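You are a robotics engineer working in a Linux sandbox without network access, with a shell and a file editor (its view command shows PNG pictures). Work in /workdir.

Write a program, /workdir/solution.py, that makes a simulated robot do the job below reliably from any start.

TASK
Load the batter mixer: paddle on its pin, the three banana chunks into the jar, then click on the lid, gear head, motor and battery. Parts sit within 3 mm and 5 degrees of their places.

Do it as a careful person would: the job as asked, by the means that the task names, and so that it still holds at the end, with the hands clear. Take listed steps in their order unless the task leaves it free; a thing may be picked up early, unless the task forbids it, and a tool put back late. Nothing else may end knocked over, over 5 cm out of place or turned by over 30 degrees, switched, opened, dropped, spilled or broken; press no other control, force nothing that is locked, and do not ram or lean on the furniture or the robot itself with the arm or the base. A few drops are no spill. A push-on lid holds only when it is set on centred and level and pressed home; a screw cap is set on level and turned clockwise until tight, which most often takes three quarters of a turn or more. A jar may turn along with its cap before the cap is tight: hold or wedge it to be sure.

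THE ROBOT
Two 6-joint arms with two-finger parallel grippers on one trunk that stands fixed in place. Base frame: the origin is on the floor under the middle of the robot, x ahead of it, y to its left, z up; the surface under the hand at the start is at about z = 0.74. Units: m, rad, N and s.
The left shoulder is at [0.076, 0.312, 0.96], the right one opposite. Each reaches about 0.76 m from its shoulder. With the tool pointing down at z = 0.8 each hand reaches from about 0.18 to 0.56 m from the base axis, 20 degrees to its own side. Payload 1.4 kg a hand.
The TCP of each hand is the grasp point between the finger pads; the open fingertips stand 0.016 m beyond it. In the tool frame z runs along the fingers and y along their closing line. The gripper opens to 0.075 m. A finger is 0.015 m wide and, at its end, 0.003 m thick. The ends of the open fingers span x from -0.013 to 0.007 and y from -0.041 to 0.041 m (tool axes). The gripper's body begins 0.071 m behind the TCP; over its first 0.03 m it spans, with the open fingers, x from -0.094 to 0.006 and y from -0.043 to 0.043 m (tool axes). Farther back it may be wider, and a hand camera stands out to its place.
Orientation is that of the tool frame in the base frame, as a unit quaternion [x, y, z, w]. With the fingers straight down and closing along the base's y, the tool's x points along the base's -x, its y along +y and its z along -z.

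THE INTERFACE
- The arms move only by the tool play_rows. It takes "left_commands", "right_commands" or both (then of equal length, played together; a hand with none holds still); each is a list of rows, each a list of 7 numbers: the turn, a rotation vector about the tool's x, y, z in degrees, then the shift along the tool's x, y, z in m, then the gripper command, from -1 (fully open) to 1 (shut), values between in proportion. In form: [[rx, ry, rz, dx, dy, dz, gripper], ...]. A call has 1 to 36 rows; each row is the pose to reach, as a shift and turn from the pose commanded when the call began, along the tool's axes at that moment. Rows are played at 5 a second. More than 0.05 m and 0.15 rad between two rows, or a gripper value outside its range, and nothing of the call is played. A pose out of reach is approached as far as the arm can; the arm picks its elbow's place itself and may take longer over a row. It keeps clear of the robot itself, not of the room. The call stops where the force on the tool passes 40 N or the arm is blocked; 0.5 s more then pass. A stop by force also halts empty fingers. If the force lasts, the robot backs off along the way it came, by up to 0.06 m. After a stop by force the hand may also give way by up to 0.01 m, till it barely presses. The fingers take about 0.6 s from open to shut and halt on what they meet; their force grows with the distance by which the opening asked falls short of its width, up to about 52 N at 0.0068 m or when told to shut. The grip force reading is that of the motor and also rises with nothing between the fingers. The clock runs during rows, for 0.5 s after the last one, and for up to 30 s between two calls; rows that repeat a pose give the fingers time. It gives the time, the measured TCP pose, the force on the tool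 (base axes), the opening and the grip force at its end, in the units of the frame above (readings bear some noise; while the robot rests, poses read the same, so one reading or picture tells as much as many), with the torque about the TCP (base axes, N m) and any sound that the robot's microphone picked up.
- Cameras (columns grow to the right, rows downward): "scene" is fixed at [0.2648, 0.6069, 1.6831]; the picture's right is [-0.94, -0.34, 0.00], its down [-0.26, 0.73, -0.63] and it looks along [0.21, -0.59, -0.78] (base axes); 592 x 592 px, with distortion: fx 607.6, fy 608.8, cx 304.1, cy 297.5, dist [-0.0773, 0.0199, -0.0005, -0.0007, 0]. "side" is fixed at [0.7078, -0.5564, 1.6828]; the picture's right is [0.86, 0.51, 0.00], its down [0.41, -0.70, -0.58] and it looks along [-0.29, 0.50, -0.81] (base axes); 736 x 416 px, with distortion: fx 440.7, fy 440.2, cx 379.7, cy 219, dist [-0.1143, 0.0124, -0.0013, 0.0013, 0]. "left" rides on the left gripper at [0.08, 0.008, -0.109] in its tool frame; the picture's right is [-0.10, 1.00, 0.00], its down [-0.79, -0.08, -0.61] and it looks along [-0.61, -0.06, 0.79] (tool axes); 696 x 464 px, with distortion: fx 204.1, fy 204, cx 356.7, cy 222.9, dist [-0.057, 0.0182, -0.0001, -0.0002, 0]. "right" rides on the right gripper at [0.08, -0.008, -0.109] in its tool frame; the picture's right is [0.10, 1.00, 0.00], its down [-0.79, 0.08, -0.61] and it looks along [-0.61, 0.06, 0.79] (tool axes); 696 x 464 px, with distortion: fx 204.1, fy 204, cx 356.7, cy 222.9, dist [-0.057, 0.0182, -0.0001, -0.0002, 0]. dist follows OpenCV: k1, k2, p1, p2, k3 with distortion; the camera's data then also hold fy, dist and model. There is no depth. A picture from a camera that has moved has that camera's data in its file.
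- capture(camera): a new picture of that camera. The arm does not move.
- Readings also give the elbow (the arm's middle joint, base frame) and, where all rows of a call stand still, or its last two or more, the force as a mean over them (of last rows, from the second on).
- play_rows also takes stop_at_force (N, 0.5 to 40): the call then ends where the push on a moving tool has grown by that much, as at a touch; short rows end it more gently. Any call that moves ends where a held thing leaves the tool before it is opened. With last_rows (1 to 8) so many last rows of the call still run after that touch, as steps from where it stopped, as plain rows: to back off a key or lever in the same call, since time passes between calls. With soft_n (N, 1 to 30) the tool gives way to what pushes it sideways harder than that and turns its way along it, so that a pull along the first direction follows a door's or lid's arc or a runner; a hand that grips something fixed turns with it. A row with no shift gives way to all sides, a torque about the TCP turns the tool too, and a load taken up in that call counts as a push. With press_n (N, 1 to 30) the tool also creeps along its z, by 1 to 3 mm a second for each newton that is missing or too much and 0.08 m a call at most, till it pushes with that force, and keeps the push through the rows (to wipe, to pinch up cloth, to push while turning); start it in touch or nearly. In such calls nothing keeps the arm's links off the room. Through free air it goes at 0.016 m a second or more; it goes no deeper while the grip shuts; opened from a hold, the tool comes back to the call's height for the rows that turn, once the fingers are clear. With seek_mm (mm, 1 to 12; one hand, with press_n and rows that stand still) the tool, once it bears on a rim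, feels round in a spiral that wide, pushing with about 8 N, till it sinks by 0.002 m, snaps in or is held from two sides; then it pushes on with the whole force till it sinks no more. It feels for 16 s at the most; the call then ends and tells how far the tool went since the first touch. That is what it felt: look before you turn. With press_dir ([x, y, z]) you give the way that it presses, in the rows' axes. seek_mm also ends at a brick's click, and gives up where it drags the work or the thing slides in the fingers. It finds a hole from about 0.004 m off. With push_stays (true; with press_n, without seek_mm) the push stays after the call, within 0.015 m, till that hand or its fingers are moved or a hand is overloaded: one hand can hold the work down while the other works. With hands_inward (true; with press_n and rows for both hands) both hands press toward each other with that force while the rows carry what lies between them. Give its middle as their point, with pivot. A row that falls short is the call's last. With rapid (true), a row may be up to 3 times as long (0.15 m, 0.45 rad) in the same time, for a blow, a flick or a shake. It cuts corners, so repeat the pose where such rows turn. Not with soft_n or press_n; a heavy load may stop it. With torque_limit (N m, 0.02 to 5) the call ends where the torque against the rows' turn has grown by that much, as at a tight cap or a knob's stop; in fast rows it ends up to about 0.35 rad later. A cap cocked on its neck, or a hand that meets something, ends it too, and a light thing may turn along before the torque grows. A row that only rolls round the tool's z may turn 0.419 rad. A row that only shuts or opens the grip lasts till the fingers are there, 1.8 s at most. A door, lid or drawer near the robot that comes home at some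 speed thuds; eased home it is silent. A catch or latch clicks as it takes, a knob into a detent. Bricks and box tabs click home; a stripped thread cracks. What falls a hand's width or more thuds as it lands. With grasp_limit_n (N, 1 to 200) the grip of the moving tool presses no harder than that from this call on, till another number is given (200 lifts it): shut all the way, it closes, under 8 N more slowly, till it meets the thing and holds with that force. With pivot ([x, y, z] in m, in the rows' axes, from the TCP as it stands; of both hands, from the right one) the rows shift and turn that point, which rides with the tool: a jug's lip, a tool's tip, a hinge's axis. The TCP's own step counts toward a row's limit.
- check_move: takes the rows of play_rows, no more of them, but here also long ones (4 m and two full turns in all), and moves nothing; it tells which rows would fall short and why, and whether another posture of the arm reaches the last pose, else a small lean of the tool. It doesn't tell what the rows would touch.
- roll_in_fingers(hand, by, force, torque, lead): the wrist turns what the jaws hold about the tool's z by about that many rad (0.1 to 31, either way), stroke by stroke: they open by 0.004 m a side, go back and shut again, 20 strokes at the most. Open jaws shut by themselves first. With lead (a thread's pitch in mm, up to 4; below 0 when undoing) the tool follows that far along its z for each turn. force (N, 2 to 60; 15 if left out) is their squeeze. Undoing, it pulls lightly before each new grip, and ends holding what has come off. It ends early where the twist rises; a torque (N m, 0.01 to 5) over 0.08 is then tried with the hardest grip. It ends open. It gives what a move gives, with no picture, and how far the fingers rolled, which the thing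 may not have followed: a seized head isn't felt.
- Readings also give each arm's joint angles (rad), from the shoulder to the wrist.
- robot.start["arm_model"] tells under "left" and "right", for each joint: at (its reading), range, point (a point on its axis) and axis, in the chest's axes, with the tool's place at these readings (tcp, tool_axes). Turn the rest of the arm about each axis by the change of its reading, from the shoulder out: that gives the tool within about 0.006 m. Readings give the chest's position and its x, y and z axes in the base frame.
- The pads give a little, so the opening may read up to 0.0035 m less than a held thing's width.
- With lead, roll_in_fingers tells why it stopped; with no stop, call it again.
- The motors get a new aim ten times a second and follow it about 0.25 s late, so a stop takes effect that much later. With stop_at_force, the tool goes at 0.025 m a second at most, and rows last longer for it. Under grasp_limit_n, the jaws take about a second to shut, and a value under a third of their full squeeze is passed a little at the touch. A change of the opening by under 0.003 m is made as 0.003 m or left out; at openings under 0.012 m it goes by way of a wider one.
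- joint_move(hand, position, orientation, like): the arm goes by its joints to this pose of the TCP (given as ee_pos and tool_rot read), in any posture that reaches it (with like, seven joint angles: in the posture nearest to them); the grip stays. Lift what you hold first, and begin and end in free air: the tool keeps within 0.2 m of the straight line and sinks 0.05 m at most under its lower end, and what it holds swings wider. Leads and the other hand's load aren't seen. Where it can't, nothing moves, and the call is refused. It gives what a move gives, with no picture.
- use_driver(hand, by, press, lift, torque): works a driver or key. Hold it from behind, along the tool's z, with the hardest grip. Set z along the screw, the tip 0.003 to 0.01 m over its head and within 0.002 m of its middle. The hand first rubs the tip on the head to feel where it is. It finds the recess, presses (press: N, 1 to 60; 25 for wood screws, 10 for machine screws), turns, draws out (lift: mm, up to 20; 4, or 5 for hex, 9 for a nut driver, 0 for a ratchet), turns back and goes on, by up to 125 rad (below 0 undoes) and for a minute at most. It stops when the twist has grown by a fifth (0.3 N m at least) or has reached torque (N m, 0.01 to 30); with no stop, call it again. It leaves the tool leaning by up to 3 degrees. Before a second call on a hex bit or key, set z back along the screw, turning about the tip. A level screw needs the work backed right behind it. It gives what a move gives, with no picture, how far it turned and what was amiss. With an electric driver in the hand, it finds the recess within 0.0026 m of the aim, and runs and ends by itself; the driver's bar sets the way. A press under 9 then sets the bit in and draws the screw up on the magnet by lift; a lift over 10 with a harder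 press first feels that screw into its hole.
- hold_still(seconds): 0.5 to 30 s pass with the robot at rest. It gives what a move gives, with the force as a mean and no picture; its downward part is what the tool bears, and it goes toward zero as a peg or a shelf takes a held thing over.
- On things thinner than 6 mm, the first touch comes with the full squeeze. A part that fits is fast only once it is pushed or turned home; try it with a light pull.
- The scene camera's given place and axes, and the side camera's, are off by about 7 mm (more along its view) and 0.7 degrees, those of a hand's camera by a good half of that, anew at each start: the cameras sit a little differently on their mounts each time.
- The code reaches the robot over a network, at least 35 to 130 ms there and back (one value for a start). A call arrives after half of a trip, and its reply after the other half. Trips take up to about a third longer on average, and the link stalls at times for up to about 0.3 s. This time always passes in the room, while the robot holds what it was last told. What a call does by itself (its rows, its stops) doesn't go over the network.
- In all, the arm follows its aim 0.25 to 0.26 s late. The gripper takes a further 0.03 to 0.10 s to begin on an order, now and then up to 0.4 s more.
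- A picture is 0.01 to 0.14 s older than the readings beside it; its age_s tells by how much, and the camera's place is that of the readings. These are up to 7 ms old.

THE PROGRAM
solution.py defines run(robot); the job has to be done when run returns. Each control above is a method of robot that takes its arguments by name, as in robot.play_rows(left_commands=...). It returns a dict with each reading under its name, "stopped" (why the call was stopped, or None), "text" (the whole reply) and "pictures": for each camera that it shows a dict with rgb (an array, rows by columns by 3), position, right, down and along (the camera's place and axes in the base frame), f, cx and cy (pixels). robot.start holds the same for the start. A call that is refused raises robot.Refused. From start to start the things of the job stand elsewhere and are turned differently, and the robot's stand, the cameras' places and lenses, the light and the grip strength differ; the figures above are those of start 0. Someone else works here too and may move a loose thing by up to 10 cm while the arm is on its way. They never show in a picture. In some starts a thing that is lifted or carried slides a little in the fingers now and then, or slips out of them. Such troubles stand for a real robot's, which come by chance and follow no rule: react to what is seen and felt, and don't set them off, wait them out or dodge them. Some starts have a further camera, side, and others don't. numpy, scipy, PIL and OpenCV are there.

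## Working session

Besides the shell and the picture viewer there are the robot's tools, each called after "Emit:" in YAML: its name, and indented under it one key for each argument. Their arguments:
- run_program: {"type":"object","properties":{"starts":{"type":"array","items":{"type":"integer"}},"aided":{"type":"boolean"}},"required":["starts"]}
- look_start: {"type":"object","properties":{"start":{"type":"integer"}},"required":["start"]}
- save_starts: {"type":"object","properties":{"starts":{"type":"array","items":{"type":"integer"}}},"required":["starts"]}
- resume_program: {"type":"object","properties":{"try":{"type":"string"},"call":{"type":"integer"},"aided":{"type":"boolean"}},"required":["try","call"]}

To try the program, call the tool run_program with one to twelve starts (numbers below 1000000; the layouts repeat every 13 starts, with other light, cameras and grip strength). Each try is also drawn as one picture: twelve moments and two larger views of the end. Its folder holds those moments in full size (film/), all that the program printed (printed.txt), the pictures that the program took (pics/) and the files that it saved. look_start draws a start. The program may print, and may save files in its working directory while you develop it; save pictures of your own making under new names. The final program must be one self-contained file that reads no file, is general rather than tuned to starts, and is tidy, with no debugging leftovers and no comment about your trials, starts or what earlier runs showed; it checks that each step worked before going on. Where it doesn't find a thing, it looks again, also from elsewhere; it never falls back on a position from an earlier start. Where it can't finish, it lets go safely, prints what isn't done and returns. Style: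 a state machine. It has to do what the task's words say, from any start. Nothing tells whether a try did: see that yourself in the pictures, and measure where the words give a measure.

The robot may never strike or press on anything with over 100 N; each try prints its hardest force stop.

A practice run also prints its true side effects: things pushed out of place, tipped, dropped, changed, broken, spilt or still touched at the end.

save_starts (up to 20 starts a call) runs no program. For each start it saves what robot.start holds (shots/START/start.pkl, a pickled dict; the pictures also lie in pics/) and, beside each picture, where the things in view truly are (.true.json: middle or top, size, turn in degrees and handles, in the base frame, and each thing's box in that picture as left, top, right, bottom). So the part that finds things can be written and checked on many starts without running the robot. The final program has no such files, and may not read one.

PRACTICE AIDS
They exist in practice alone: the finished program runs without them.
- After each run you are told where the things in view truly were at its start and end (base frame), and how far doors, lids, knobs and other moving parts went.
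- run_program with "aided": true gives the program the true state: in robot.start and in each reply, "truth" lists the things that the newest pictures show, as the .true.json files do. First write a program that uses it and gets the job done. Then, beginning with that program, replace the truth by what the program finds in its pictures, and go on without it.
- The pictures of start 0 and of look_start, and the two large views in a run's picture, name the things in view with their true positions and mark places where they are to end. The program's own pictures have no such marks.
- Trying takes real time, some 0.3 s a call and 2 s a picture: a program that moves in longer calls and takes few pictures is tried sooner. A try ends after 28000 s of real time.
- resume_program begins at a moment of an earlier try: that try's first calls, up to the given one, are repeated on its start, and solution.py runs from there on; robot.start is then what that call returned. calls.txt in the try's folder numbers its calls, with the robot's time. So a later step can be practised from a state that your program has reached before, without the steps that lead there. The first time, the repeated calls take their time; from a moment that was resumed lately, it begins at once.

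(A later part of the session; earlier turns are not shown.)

```bash
cd /workdir; wc -l src/*.py; cat src/p1_math.py src/p2_shapes.py
```

```text
  1993 src/all.py
   146 src/p1_math.py
   297 src/p2_shapes.py
   495 src/p3_vision.py
   227 src/p4_motion.py
   318 src/p5_plan.py
   510 src/p6_task.py
  3986 total
import itertools
import re
from collections import namedtuple

import cv2
import numpy as np
from scipy.spatial import ConvexHull
from scipy.spatial.transform import Rotation

MM = 0.001
DEG = np.pi / 180
UP = np.array([0.0, 0.0, 1.0])


# ---------------------------------------------------------------- geometry

def unit(v):
    v = np.asarray(v, float)
    return v / np.maximum(np.linalg.norm(v, axis=-1, keepdims=True), 1e-12)


def turn(vector):
    return cv2.Rodrigues(np.asarray(vector, float))[0]


def turn_vector(R):
    return Rotation.from_matrix(R).as_rotvec()


def turn_between(a, b):
    normal = np.cross(a, b)
    return turn(unit(normal) * np.arctan2(np.linalg.norm(normal), a @ b))


def angle_between(a, b):
    return np.arctan2(np.linalg.norm(np.cross(a, b)), a @ b)


def rx(a):
    c, s = np.cos(a), np.sin(a)
    return np.array([[1, 0, 0], [0, c, -s], [0, s, c]])


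def ry(a):
    c, s = np.cos(a), np.sin(a)
    return np.array([[c, 0, s], [0, 1, 0], [-s, 0, c]])


def rz(a):
    c, s = np.cos(a), np.sin(a)
    return np.array([[c, -s, 0], [s, c, 0], [0, 0, 1]])


def pose(R=None, p=(0, 0, 0)):
    T = np.eye(4)
    T[:3, 3] = p
    if R is not None:
        T[:3, :3] = R
    return T


def inverse(T):
    return pose(T[:3, :3].T, -T[:3, :3].T @ T[:3, 3])


def apply(T, points):
    return np.asarray(points) @ T[:3, :3].T + T[:3, 3]


def shifted(T, by):
    moved = np.array(T)
    moved[..., :3, 3] += by
    return moved


def lifted(T, height):
    return shifted(T, UP * height)


def leaning(heading, tilt):
    """Tool axes with the fingers down, then pitched forward along the heading."""
    return rz(heading) @ ry(np.pi - tilt)


# ---------------------------------------------------------------- kinematics

SIDES = {"left": -1.0, "right": 1.0}
JOINT_LOW = np.array([-2.583, -1.536, 0.24, -1.536, 0.035, -2.059])
JOINT_HIGH = np.array([3.019, 2.059, 3.054, 1.536, 3.107, 2.059])
UPPER_ARM, FOREARM, WRIST = 0.264, np.array([0.245, 0.0, 0.06]), 0.074
TCP_FROM_WRIST = np.array([0.044, 0.0, 0.1663])
TOOL_AXES = ry(np.pi / 2)


def shoulder(side):
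    return np.array([0.06, -0.3 * SIDES[side], 0.96])


def bearing(side, point):
    offset = point - shoulder(side)
    return np.arctan2(offset[1], offset[0])


def chain(side, q):
    """The tool's pose, a point on each joint's axis, and those axes."""
    s = SIDES[side]
    base = rz(s * q[0])
    points = [shoulder(side), shoulder(side) + base[:, 0] * 0.02]
    points.append(points[-1] + base @ ry(q[1])[:, 2] * UPPER_ARM)
    points.append(points[-1] + base @ ry(q[1] + q[2] - np.pi / 2) @ FOREARM)
    pitched = base @ ry(q[1] + q[2] + q[3] - np.pi / 2)
    points += [points[-1] + pitched[:, 0] * WRIST] * 2
    R = pitched @ rz(-s * (q[4] - np.pi / 2)) @ rx(s * q[5]) @ TOOL_AXES
    axes = [s * UP, base[:, 1], base[:, 1], base[:, 1], -s * pitched[:, 2], s * R[:, 2]]
    return pose(R, points[-1] + R @ TCP_FROM_WRIST), np.array(points), np.array(axes)


def forward(side, q):
    return chain(side, q)[0]


def jacobian(side, q, point):
    """Speed of a point that rides with the tool, and the tool's spin, for each joint."""
    _, points, axes = chain(side, q)
    return np.vstack([np.cross(axes, point - points).T, axes.T])


def solve_joints(side, T):
    """The joint angles for one or many tool poses; NaN where the arm is too short."""
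    s, R = SIDES[side], T[..., :3, :3]
    x, y, z = np.moveaxis(T[..., :3, 3] - R @ TCP_FROM_WRIST - shoulder(side), -1, 0)
    swing = np.arctan2(y, x)
    ahead = np.cos(swing)[..., None] * R[..., 0, :] + np.sin(swing)[..., None] * R[..., 1, :]
    aside = np.cos(swing)[..., None] * R[..., 1, :] - np.sin(swing)[..., None] * R[..., 0, :]
    yaw, pitch = np.arcsin(np.clip(aside[..., 2], -1, 1)), np.arctan2(-R[..., 2, 2], ahead[..., 2])
    out, up = np.hypot(x, y) - 0.02 - WRIST * np.cos(pitch), z + WRIST * np.sin(pitch)
    forearm = np.linalg.norm(FOREARM)
    cosine = (out ** 2 + up ** 2 - UPPER_ARM ** 2 - forearm ** 2) / (2 * UPPER_ARM * forearm)
    bend = np.arccos(np.where(abs(cosine) <= 1, cosine, np.nan))
    lift = np.arctan2(out, up) - np.arctan2(forearm * np.sin(bend), UPPER_ARM + forearm * cosine)
    elbow = bend + np.arctan2(FOREARM[2], FOREARM[0])
    nod = (pitch - lift - elbow + 1.5 * np.pi) % (2 * np.pi) - np.pi
    level = ahead[..., 1] * np.cos(pitch) - R[..., 2, 1] * np.sin(pitch)
    roll = np.arctan2(ahead[..., 1] * np.sin(pitch) + R[..., 2, 1] * np.cos(pitch),
                      aside[..., 1] * np.cos(yaw) - level * np.sin(yaw))
    return np.stack([s * swing, lift, elbow, nod, np.pi / 2 - s * yaw, s * roll], axis=-1)


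# ---------------------------------------------------------------- shapes

ANY, TEAL, ORANGE, DARK, WHITE, BANANA, BLUE = range(7)


class Outline:
    """Points on a shape's edges, their direction, the way into the shape, and the paint on that side."""

    def __init__(self, points, tangents, inwards, paints):
        self.points, self.tangents, self.inwards, self.paints = points, tangents, inwards, paints


class Turned:
    """A body of revolution, from rows of (radius mm, height mm, paint of the next face, marks).

    The rows run from the middle of the underside outward, up and back in.
    Marks: "+" the crease shows, "o" the circle always shows (glass), "-" the circle is of no use,
    "x" the next face's flanks are of no use.
    """

    CELL, BORDER = 0.25 * MM, 240

    def __init__(self, rows, opaque=None, bulk=None):
        self.profile = np.array([row[:2] for row in rows], float) * MM
        self.paints = [row[2] for row in rows]
        self.marks = [row[3] if len(row) > 3 else "" for row in rows]
        self.runs = unit(np.diff(self.profile, axis=0))
        self.normals = self.runs[:, ::-1] * [1, -1]
        self.radius, self.height = self.profile.max(axis=0)
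        self.core = cv2.erode(self.section(opaque or rows), np.ones((7, 7), np.uint8))
        solid = self.section(bulk or rows)
        self.field = self.CELL * (cv2.distanceTransform(1 - solid, cv2.DIST_L2, 5)
                                  - cv2.distanceTransform(solid, cv2.DIST_L2, 5))
        self.skin = self.dots(np.array([row[:2] for row in bulk or rows]) * MM)

    def section(self, rows):
        corners = np.array([row[:2] for row in rows], float) * MM / self.CELL
        corners = np.vstack([corners, corners[::-1] * [-1, 1]]) + [0, self.BORDER]
        size = np.ceil(corners.max(axis=0)).astype(int) + self.BORDER
        return cv2.fillPoly(np.zeros(size[::-1], np.uint8), [np.round(corners).astype(np.int32)], 1)

    def look_up(self, table, points):
        row = np.clip(points[..., 2] / self.CELL + self.BORDER + 0.5, 0, len(table) - 1)
        column = np.minimum(np.hypot(points[..., 0], points[..., 1]) / self.CELL + 0.5, table.shape[1] - 1)
        return table[row.astype(int), column.astype(int)]

    def distance(self, points):
        return self.look_up(self.field, points)

    @staticmethod
    def dots(profile):
        """Points all over a profile's surface."""
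        rings = np.vstack([np.linspace(a, b, 1 + int(np.linalg.norm(b - a) / 0.012), endpoint=False)
                           for a, b in zip(profile[:-1], profile[1:])] + [profile[-1:]])
        return np.array([(r * np.cos(angle), r * np.sin(angle), z) for r, z in rings
                         for angle in np.linspace(0, 2 * np.pi, int(min(4 + r / MM * 0.7, 24)), endpoint=False)])

    def hides(self, points, eye):
        hidden = np.zeros(len(points), bool)
        low = self.profile[:, 1].min()
        span = np.hypot(self.radius, (self.height - low) / 2)
        length = np.linalg.norm(eye - points, axis=1)
        rays = (eye - points) / length[:, None]
        middle = UP * (self.height + low) / 2 - points
        nearest = np.clip((middle * rays).sum(axis=1), 0, length)
        close = np.linalg.norm(middle - rays * nearest[:, None], axis=1) < span
        steps = np.clip(nearest[close, None] + np.linspace(-span, span, 60), 0, length[close, None])
        hidden[close] = self.look_up(self.core, points[close, None] + steps[..., None] * rays[close, None]).any(axis=1)
        return hidden

    def outline(self, eye, spacing):
        away, toward = max(np.hypot(eye[0], eye[1]), 1e-6), np.arctan2(eye[1], eye[0])
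        pieces = []

        def add(place, angles, tangent, inward, paint):
            table = np.empty((len(angles), 10))
            table[:, :2], table[:, 2], table[:, 3:6], table[:, 6:9], table[:, 9] = place, angles, tangent, inward, paint
            pieces.append(table)

        for i in range(1, len(self.runs)):
            (r, z), marks = self.profile[i], self.marks[i]
            (before, after), paints = self.runs[i - 1:i + 1], self.paints[i - 1:i + 1]
            if "-" not in marks:
                count = max(10, int(2 * np.pi * r / spacing))
                angles = (np.arange(count) + 0.5) * 2 * np.pi / count
                first, second = [n[0] * (away * np.cos(angles) - r) + n[1] * (eye[2] - z) > 0
                                 for n in self.normals[i - 1:i + 1]]
                convex = before[0] * after[1] - before[1] * after[0] > 0.01
                shown = ((first != second) & convex) | (first & second & ("+" in marks or paints[0] != paints[1]))
                shown |= "o" in marks
                later = second & (~first | ((paints[1] or 99) < (paints[0] or 99)))
                add((r, z), angles[shown & later], (0, 1, 0), (after[0], 0, after[1]), paints[1])
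                add((r, z), angles[shown & ~later], (0, 1, 0), (-before[0], 0, -before[1]), paints[0])
            n = self.normals[i]
            if n[0] > 0.3 and "x" not in marks:
                count = int(np.linalg.norm(self.profile[i + 1] - self.profile[i]) / spacing + 0.5)
                places = self.profile[i] + np.outer((np.arange(count) + 0.5) / max(count, 1),
                                                    self.profile[i + 1] - self.profile[i])
                cosine = (places[:, 0] - n[1] / n[0] * (eye[2] - places[:, 1])) / away
                places, cosine = places[abs(cosine) < 0.98], cosine[abs(cosine) < 0.98]
                for sign in (1, -1):
                    add(places, sign * np.arccos(cosine), (after[0], 0, after[1]), (-n[0], 0, -n[1]), paints[1])
        table = np.vstack(pieces)
        c, s = np.cos(table[:, 2] + toward), np.sin(table[:, 2] + toward)

        def swung(v):
            return np.column_stack([v[:, 0] * c - v[:, 1] * s, v[:, 0] * s + v[:, 1] * c, v[:, 2]])

        points = np.column_stack([table[:, 0] * c, table[:, 0] * s, table[:, 1]])
        return Outline(points, swung(table[:, 3:6]), swung(table[:, 6:9]), table[:, 9].astype(int))


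class Joined:
    """Two shapes as one, the second at a place in the frame of the first."""

    def __init__(self, first, second, place):
        self.first, self.second, self.place, self.back = first, second, place, inverse(place)
        self.skin = np.vstack([first.skin, apply(place, second.skin)])
        self.radius, self.height = first.radius, self.skin[:, 2].max()

    def distance(self, points):
        return np.minimum(self.first.distance(points), self.second.distance(apply(self.back, points)))

    def hides(self, points, eye):
        return self.first.hides(points, eye) | self.second.hides(apply(self.back, points), apply(self.back, eye))

    def outline(self, eye, spacing):
        a, b, R = self.first.outline(eye, spacing), self.second.outline(apply(self.back, eye), spacing), self.place[:3, :3]
        return Outline(np.vstack([a.points, apply(self.place, b.points)]), np.vstack([a.tangents, b.tangents @ R.T]),
                       np.vstack([a.inwards, b.inwards @ R.T]), np.concatenate([a.paints, b.paints]))


class Wire:
    """A shape known by straight runs of edge: (corner points, way into the shape), all of one paint."""

    def __init__(self, lines, paint):
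        self.lines, self.paint = lines, paint

    def hides(self, points, eye):
        return np.zeros(len(points), bool)

    def outline(self, eye, spacing):
        rows = []
        for corners, inward in self.lines:
            for a, b in zip(corners[:-1], corners[1:]):
                count = max(1, int(np.linalg.norm(b - a) / spacing))
                points = a + np.outer((np.arange(count) + 0.5) / count, b - a)
                rows.append(np.hstack([points, np.tile([*unit(b - a), *inward], (count, 1))]))
        rows = np.vstack(rows)
        return Outline(rows[:, :3], rows[:, 3:6], rows[:, 6:], np.full(len(rows), self.paint))


class Block:
    """A convex solid, from its corners in mm."""

    def __init__(self, corners, grain=10):
        corners = np.array(corners, float) * MM
        hull = ConvexHull(corners)
        self.planes = np.unique(hull.equations.round(7), axis=0)
        sides = {tuple(sorted(pair)) for face in hull.simplices for pair in itertools.combinations(face, 2)}
        points = np.vstack([np.linspace(corners[a], corners[b], 2 + int(np.linalg.norm(corners[a] - corners[b]) / MM / grain))
                            for a, b in sorted(sides)])
        spread = np.unique(np.round(points / (grain * MM)), axis=0, return_index=True)[1]
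        self.corners, self.middle = corners[hull.vertices], corners.mean(axis=0)
        self.points, self.span = np.vstack([self.corners, points[spread]]), np.linalg.norm(corners - self.middle, axis=1).max()

    def distance(self, points):
        return (points @ self.planes[:, :3].T + self.planes[:, 3]).max(axis=-1)

    def hides(self, points, eye, margin=1.5 * MM):
        start = points @ self.planes[:, :3].T + self.planes[:, 3] - margin
        rate = (eye - points) @ self.planes[:, :3].T
        crossing = -start / np.where(abs(rate) < 1e-9, 1e-9, rate)
        enter = np.where(rate <= -1e-9, crossing, 0).max(axis=1)
        leave = np.where(rate > -1e-9, crossing, 1).min(axis=1)
        return np.maximum(enter, 0) < np.minimum(leave, 1)


def box(xs, ys, zs):
    return list(itertools.product(xs, ys, zs))


OPENING = 0.075
FINGER_BACK = np.array([(-6.3, 0.45, 14.3), (-9.7, 0.35, 10), (-15, 0.4, 4.1), (-20, 0.6, -1.9), (-25, 0.9, -7.5),
                        (-30.3, 1.3, -13.2), (-35.7, 1.75, -18.5), (-40, 1.85, -25)]) * MM
FINGER_FRONT = np.array([(7, 2.4, 15), (7, 4.75, 5.5), (7, 5.9, -0.3), (7, 7.2, -8.3), (7, 8.05, -12.2),
                         (7, 10.15, -17.3), (7, 14, -26.6), (7, 17.45, -35), (7, 20.55, -42.1), (7, 23.25, -49)]) * MM
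FINGER_KNUCKLE = [(7, 0, -12), (7, 8, -12), (-29, 0, -12), (-29, 6, -12)]
FINGER = [box((-6, 7), (0, 2.4), (16,)) + FINGER_KNUCKLE,
          FINGER_KNUCKLE + box((7,), (0, 25), (-52, -70)) + box((-90,), (0, 10), (-56, -70))]
FINGERS = {sign: [Block(np.array(corners) * [1, sign, 1], grain) for corners, grain in zip(FINGER, (6, 14))]
           for sign in (1, -1)}
PALM = Block(box((-94, 6), (-45, 45), (-62, -101)), 20)
CUFF = Block(box((-82, -6), (-36, 36), (-101, -200)), 30)


def camera_mount(side):
    s = -SIDES[side]
    u, _, v = np.linalg.svd(np.array([[-0.0975 * s, 0.9952, 0], [-0.7865, -0.0771 * s, -0.6128],
                                      [-0.61, -0.0598 * s, 0.7902]]).T)
    return pose(u @ v, [0.08, 0.008 * s, -0.109])


CAMERA_CASE = {side: Block(np.vstack([apply(camera_mount(side), np.array(box((-15, 15), (-15, 15), (-26, 2))) * MM) / MM,
                                      box((0,), (-10, 10), (-125, -150))]), 20) for side in SIDES}


def gripper_blocks(width):
    """The gripper's solids at an opening, each with its place in the tool's frame."""
    fingers = [(block, pose(p=(0, sign * width / 2, 0))) for sign in FINGERS for block in FINGERS[sign]]
    return fingers + [(PALM, pose()), (CUFF, pose())]


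UPPER_LINK = Block(box((-42, 42), (-42, 42), (70, 300)), 60)
FORE_LINK = Block(box((-42, 42), (-38, 38), (-40, 280)), 60)
WRIST_LINK = Block(box((-40, 40), (-38, 38), (-30, 110)), 40)


def arm_blocks(side, q, width):
    """All of an arm's solids, each with its pose."""
    T, points, axes = chain(side, q)
    blocks = [(block, T @ place) for block, place in gripper_blocks(width)] + [(CAMERA_CASE[side], T)]
    for block, a, b in zip((WRIST_LINK, FORE_LINK, UPPER_LINK), points[3:0:-1], points[4:1:-1]):
        blocks.append((block, pose(np.column_stack([np.cross(axes[1], unit(b - a)), axes[1], unit(b - a)]), a)))
    return blocks


def finger_edges(width):
    """The edges of the fingers that the hand's own camera sees against the room."""
    lines = []
    for sign in (1, -1):
        for corners, inward in ((FINGER_BACK, 1), (FINGER_FRONT, -1)):
            lines.append(((corners + [0, width / 2, 0]) * [1, sign, 1], (0, inward * sign, 0)))
        tip = np.array([(7, 0.4, 15.6), (7, 2.2, 15.6)]) * MM
        lines.append(((tip + [0, width / 2, 0]) * [1, sign, 1], (0, 0, -1)))
    return Wire(lines, ANY)


class Kind:
    """A sort of thing: its shape, the patch of paint that gives it away, and how it is held and fitted.

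    patch: (paint, height, inner radius, outer radius); grip: (radius, heights for the pads, the best first);
    seat: the height of its foot over the jar's foot when home; travel: how far it slides in to get there.
    Lengths are in mm, the weight is in N; enough: the share of its edges that has to show for it to count as seen.
    """

    def __init__(self, name, shape, patch, grip=(0,), seat=0, travel=0, weight=0, enough=0.5):
        self.name, self.shape, self.weight, self.enough = name, shape, weight, enough
        self.paint, self.patch = patch[0], np.array(patch[1:]) * MM
        self.grip_radius, self.grip_heights = grip[0] * MM, np.array(grip[1:]) * MM
        self.opening = min(2 * self.grip_radius + 20 * MM, OPENING)
        self.seat, self.travel = seat * MM, travel * MM


JAR = Kind("jar", Turned(
    [(0, 0, ANY), (58.1, 0, DARK), (58.1, 4.2, DARK), (50.1, 7, ANY, "-"), (53.5, 101, ANY, "o"), (51, 101, ANY, "-"),
     (47.6, 24.7, ANY, "o"), (8, 24.7, ANY, "-"), (8, 26.4, ANY, "-"), (2.8, 26.4, ANY, "-"), (2.8, 65.5, ANY, "-"), (0, 66, ANY)],
    opaque=[(0, 0), (58, 0), (58, 4.2), (47.6, 7), (47.6, 24.7), (0, 24.7)],
    bulk=[(0, 0), (58, 0), (58, 5), (51, 7), (54, 101), (50.5, 101), (47.5, 25), (0, 25)]),
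    (DARK, 4, 48, 60), enough=0.38)
SAUCER = Kind("saucer", Turned(
    [(0, 0, ANY), (50, 0, BLUE, "-x"), (75, 11, BLUE, "-x"), (75, 11.8, BLUE, "o"), (50, 5, BLUE, "-"), (0, 5, BLUE)],
    opaque=[(0, 0), (50, 0), (50, 4), (0, 4)]), (BLUE, 9, 40, 72), enough=0.4)
PADDLE = Kind("paddle", Joined(
    Turned([(0, 0, ANY), (8, 0, WHITE), (8, 69.5, WHITE), (5, 69.5, ANY, "-"), (5, 88, ANY, "-"), (3, 91.5, ANY),
            (0, 91.5, ANY)]),
    Turned([(0, -40, WHITE), (2.5, -39.2, WHITE), (3.85, -36.5, WHITE, "-"), (3.85, 36.5, WHITE, "-"), (2.5, 39.2, WHITE),
            (0, 40, WHITE)]), pose(ry(np.pi / 2), UP * 4.1 * MM)),
    (WHITE, 38, 0, 9), (8, 60, 64), seat=26.4, travel=39, weight=0.15)
CHUNK = Kind("banana chunk", Turned(
    [(0, 0, BANANA), (14.4, 0, BANANA), (14.4, 26.4, BANANA, "+"), (0, 26.4, BANANA)]), (BANANA, 16, 0, 13),
    (14, 23, 14), weight=0.15)
LID = Kind("lid", Turned(
    [(0, 0, ANY), (49, 0, TEAL, "-x"), (49, 6.7, TEAL, "-"), (56.8, 6.7, TEAL), (56.8, 11, TEAL), (48, 10.3, ANY),
     (20, 10.1, TEAL), (20, 33.2, TEAL), (6.1, 33.2, ANY, "o"), (6.1, 20, ANY, "-"), (0, 20, ANY)]),
    (TEAL, 10, 46, 58), (20, 30), seat=93, travel=17, weight=0.4)
GEAR = Kind("gear head", Turned(
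    [(0, 14.2, ANY), (20.5, 14.2, ANY, "-"), (20.5, 0, DARK, "-"), (25.8, 0, DARK), (25.8, 25.2, DARK), (23.5, 31.5, DARK),
     (11.9, 31.5, ANY), (11.9, 40, ANY), (9.8, 43.5, ANY), (0, 43.5, ANY)]),
    (DARK, 18, 0, 23), (25.8, 21, 24), seat=112, travel=14.2, weight=0.6)
MOTOR = Kind("motor", Turned(
    [(0, 12, ANY), (12.5, 12, ANY, "-"), (12.5, 0, ANY, "+"), (23.4, 0, ANY), (23.4, 23.4, TEAL), (23.4, 55.5, ANY),
     (23.4, 76.8, ANY), (21.3, 77.9, ANY), (14.8, 77.9, DARK), (14.8, 85.8, DARK), (12.1, 87.5, DARK), (0, 87.5, DARK)]),
    (TEAL, 39.5, 0, 16), (23.4, 45, 55, 33, 22, 13), seat=143.6, travel=12, weight=1.5, enough=0.45)
BATTERY = Kind("battery", Turned(
    [(0, 10, ANY), (16, 10, ANY, "-"), (16, 0, ORANGE, "+"), (23.45, 0, ORANGE), (23.45, 31.3, ORANGE), (22.2, 34, ORANGE),
     (19.65, 36, ORANGE), (8.1, 36, ANY), (0, 36, ANY)]),
    (ORANGE, 20, 0, 20), (23.45, 21, 26), seat=221.6, travel=9.6, weight=0.8)

PEG = Kind("peg", Turned([(0, 0, ANY), (3, 0, ANY), (3, 30, ANY), (0, 30, ANY)]), (ANY, 0, 0, 0))

TABLE_TOP, BOARD_TOP = 0.740, 0.754
BOARD_SIZE = np.array([0.12, 0.43])
BOARD = Block(box((-120, 120), (-430, 430), (-14, 0)), 200)
PLINTH = Block(box((-170, 188), (-450, 450), (600, 890)), 500)
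```

```bash
cd /workdir; cat src/p4_motion.py
```

```text
# ---------------------------------------------------------------- moving the soft arms

STIFFNESS = np.array([80, 80, 80, 10, 10, 10.0])
FLEX = 0.0007
GENTLE_SQUEEZE = 2.0
STEP_SHIFT, STEP_TURN, MOST_ROWS = 0.04, 0.13, 36


class Setback(Exception):
    """A step did not go as it should have."""


def read_joints(reply, side):
    """Joint readings, refined with the more finely given position of the tool."""
    q = np.array(reply[side + "_joint angles"], float)[[0, 1, 3, 4, 5, 6]]
    place = forward(side, q)[:3, 3]
    J = jacobian(side, q, place)[:3]
    return q + J.T @ np.linalg.solve(J @ J.T + 0.04 * np.eye(3), np.array(reply[side + "_ee_pos"]) - place)


def steps_between(side, a, b):
    """How many rows the way from one set of joint angles to another takes."""
    change = inverse(forward(side, a)) @ forward(side, b)
    return max(np.linalg.norm(change[:3, 3]) / STEP_SHIFT, np.linalg.norm(turn_vector(change[:3, :3])) / STEP_TURN,
               abs(b - a).max() / STEP_TURN)


class Body:
    """The robot with its two arms, and the scene that its readings and pictures keep up to date."""

    def __init__(self, robot):
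        self.robot = robot
        self.scene = Scene({side: read_joints(robot.start, side) for side in SIDES})
        self.arms = {side: Arm(self, side) for side in SIDES}
        self.clicks = 0

    def call(self, control, **arguments):
        try:
            reply = getattr(self.robot, control)(**arguments)
        except self.robot.Refused as refusal:
            self.forget_aims()
            raise Setback(f"{control} was refused: {refusal}")
        for side in SIDES:
            self.scene.move(side, read_joints(reply, side), reply[side + "_grip_width"])
            self.arms[side].squeeze = reply[side + "_grip_force"]
        self.clicks += bool(re.search("heard:.*(snap|click)", reply["text"]))
        return reply

    def forget_aims(self):
        """After any stop, both arms are commanded to stay wherever they were then."""
        for arm in self.arms.values():
            arm.aim = None

    def picture(self, side):
        return Picture(self.robot.capture(camera=side)["pictures"][side], self.scene.cameras[side])


class Arm:
    """One arm. Goals are true joint angles; aims lead them by what friction and load take away."""

    def __init__(self, body, side):
        self.body, self.side, self.tool = body, side, body.scene.tools[side]
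        self.aim, self.grip, self.weight, self.squeeze = None, -1.0, 0.0, 0.0
        self.friction = np.array([[0.4, 1.05, 0.9, 0.8, 0.5, 0.5], [0.4, 1.45, 1.0, 0.8, 0.5, 0.5]]) * DEG

    @property
    def joints(self):
        return self.tool.joints + self.tool.local

    @property
    def width(self):
        return self.body.scene.widths[self.side]

    def pose(self):
        return self.tool.pose()

    def hold_here(self):
        """Make the commanded pose known by commanding the one that is read."""
        aim = self.tool.joints.copy()
        T = forward(self.side, aim)
        self.body.call("joint_move", hand=self.side, position=T[:3, 3].tolist(),
                       orientation=Rotation.from_matrix(T[:3, :3]).as_quat().tolist())
        self.aim = aim

    def grips(self):
        return self.squeeze > 0.5 and self.width > 5 * MM

    def play(self, aims):
        if self.aim is None:
            self.hold_here()
        rows = [self.aim]
        for aim in np.clip(aims, JOINT_LOW + 0.01, JOINT_HIGH - 0.01):
            rows += list(np.linspace(rows[-1], aim, int(steps_between(self.side, rows[-1], aim)) + 2)[1:])
        for first in range(1, len(rows), MOST_ROWS):
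            batch, start = rows[first:first + MOST_ROWS], inverse(forward(self.side, self.aim))
            changes = [start @ forward(self.side, aim) for aim in batch]
            commands = [[*(turn_vector(T[:3, :3]) / DEG).tolist(), *T[:3, 3].tolist(), self.grip] for T in changes]
            reply = self.body.call("play_rows", **{self.side + "_commands": commands})
            stopped, self.aim = reply["stopped"] or ("out of reach" in reply["text"] and "fell short"), batch[-1]
            if stopped:
                self.body.forget_aims()
                if "left the tool" not in stopped or not self.grips():
                    raise Setback(f"the {self.side} arm {stopped}")
                return self.play(rows[first + int(re.search(r"row (\d+)", stopped)[1]):] or rows[-1:])

    def set_opening(self, width):
        if self.aim is None:
            self.hold_here()
        self.grip = float(np.clip(1 - 2 * width / OPENING, -1, 1))
        self.play([self.aim])

    def pinch(self, width):
        """Close on a soft thing, a millimetre tighter each time, till the fingers just feel it.

        The jaws go by whole millimetres and add a long step if they end short of what is asked, so a little less is asked.
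        """
        for _ in range(4):
            self.set_opening(width + 5 * MM)
            width = self.width - round((self.width - width) / MM) * MM
            self.set_opening(width + 0.4 * MM)
            if self.squeeze > GENTLE_SQUEEZE:
                break
            width -= 1 * MM

    def bend(self, q, force, point=None):
        """How far the aims have to lead for the tool to exert a force."""
        point = forward(self.side, q)[:3, 3] if point is None else point
        return jacobian(self.side, q, point)[:3].T @ force / STIFFNESS

    def lead(self, direction):
        return np.where(direction > 0, self.friction[0], self.friction[1]) * direction

    def follow(self, path, pace=0.8):
        """Go through joint waypoints, easing in and out."""
        path = np.array([self.joints, *path])
        marks = np.cumsum([0] + [steps_between(self.side, a, b) + 1e-6 for a, b in zip(path[:-1], path[1:])])
        count = int(marks[-1] / pace) + 3
        speed = np.minimum(np.minimum(np.arange(count) + 1, count - np.arange(count)), 3)
        stations = np.cumsum(np.append(0, speed)) / speed.sum() * marks[-1]
        points = np.column_stack([np.interp(stations, marks, column) for column in path.T])
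        direction, aims = np.zeros(6), []
        for before, q in zip(points[:-1], points[1:]):
            direction = np.clip(direction + (q - before) / (0.25 * DEG), -1, 1)
            aims.append(q - self.tool.local + 0.9 * self.lead(direction) + self.bend(q, UP * self.weight))
        self.play(aims + aims[-1:])
        self.learn_friction(np.sign(direction) * (abs(path[-1] - path[-2]) > 2 * DEG))

    def settle(self, goal, point, tolerance):
        """Bring a point over its goal with the nimble wrist, moving as few of the sticky big joints as will do."""
        allowed = np.array([tolerance, tolerance, 1.2 * MM + tolerance, 1 * DEG, 1 * DEG, 4 * DEG])
        J = jacobian(self.side, goal, point) / allowed[:, None]
        stress = np.array([4, 4, 1, 1, 1, 1])

        def size(miss):
            return max(np.hypot(*miss[:2]), abs(miss[2]), np.hypot(*miss[3:5]), abs(miss[5]))

        for _ in range(12):
            miss = J @ (goal - self.joints)
            if size(miss) < 1:
                return
            for big in ([], [0], [2], [1], [0, 2], [0, 1], [0, 1, 2]):
                step, moving = np.zeros(6), big + [3, 4, 5]
                step[moving] = np.linalg.lstsq(J[:, moving] * stress[:, None], miss * stress, rcond=None)[0]
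                if size(miss - J @ step) < 0.8:
                    break
            self.nudge(step * (np.linalg.norm(J * step, axis=0) > 0.4))

    def nudge(self, step):
        """Move some joints a little while friction holds the others."""
        before, sign, size = self.tool.joints, np.sign(step), 0.7 * abs(step)
        rest = before + self.bend(self.joints, UP * self.weight)
        push = np.maximum((self.aim - rest) * sign + np.maximum(size, 0.12 * DEG), 0.85 * abs(self.lead(sign)) + size)
        aim = rest + np.where(sign != 0, sign * push, (self.friction[0] - self.friction[1]) / 2)
        self.play([aim, aim])
        self.learn_friction(sign * ((self.tool.joints - before) * sign > 0.2 * DEG))

    def glide(self, goal, rows):
        """Move the joints that differ from a goal evenly to it; friction holds the others, and the wrist is left yielding."""
        sign = np.sign(goal - self.joints) * (abs(goal - self.joints) > 0.1 * DEG)
        lead = np.where(sign != 0, self.lead(sign) * [1, 1, 1, 0.7, 0.7, 0.7], (self.friction[0] - self.friction[1]) / 2)
        self.play([q - self.tool.local + lead + self.bend(q, UP * self.weight) for q in np.linspace(self.joints, goal, rows)])

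    def learn_friction(self, direction):
        """Take up how far the joints that have just moved trail their aims."""
        lag = (self.aim - self.tool.joints - self.bend(self.joints, UP * self.weight)) * direction
        for joint in np.flatnonzero(direction):
            row = int(direction[joint] < 0)
            self.friction[row, joint] += 0.35 * (np.clip(lag[joint], 0.1 * DEG, 2.6 * DEG) - self.friction[row, joint])

    def line(self, T):
        """Joint waypoints along the straight way to a tool pose."""
        path = straight(self.side, self.pose(), T)
        if path is None:
            raise Setback(f"the {self.side} arm cannot reach along its way")
        return path

    def go(self, T, point=None, tolerance=None, pace=0.3):
        """Take the tool straight to a pose, and settle there if a tolerance is given."""
        path = self.line(T)
        if tolerance is None or abs(path[-1] - self.joints).max() > 0.8 * DEG:
            self.follow(path, pace)
        if tolerance is not None:
            self.settle(path[-1], T[:3, 3] if point is None else point, tolerance)

    def push(self, q, point, forces):
        """Bear down on what stops the tool at some joint angles with one force after another, by leading the aims."""
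        self.play([q - self.tool.local + self.bend(q, UP * (self.weight - force), point) * (1 + FLEX * STIFFNESS)
                   + np.eye(6)[1] * self.friction[0, 1] * min(1, force / 2) for force in forces])


def sunk(side, q, point, shift):
    """Joint angles that raise or lower a point on the tool with the shoulder and the wrist's pitch alone."""
    q, goal, place = q.copy(), point + shift, apply(inverse(forward(side, q)), point)
    for _ in range(3):
        point = apply(forward(side, q), place)
        q[[1, 3]] += np.linalg.lstsq(jacobian(side, q, point)[:3, [1, 3]], goal - point, rcond=None)[0]
    return q


def straight(side, start, end):
    """Joint waypoints between two tool poses, or None if one is out of reach."""
    shift, swing = end[:3, 3] - start[:3, 3], turn_vector(end[:3, :3] @ start[:3, :3].T)
    shares = np.linspace(0, 1, int(np.linalg.norm(shift) / 0.012) + 2)[1:]
    path = solve_joints(side, np.array([pose(turn(swing * k) @ start[:3, :3], start[:3, 3] + shift * k) for k in shares]))
    return path if ((path > JOINT_LOW) & (path < JOINT_HIGH)).all() else None
```

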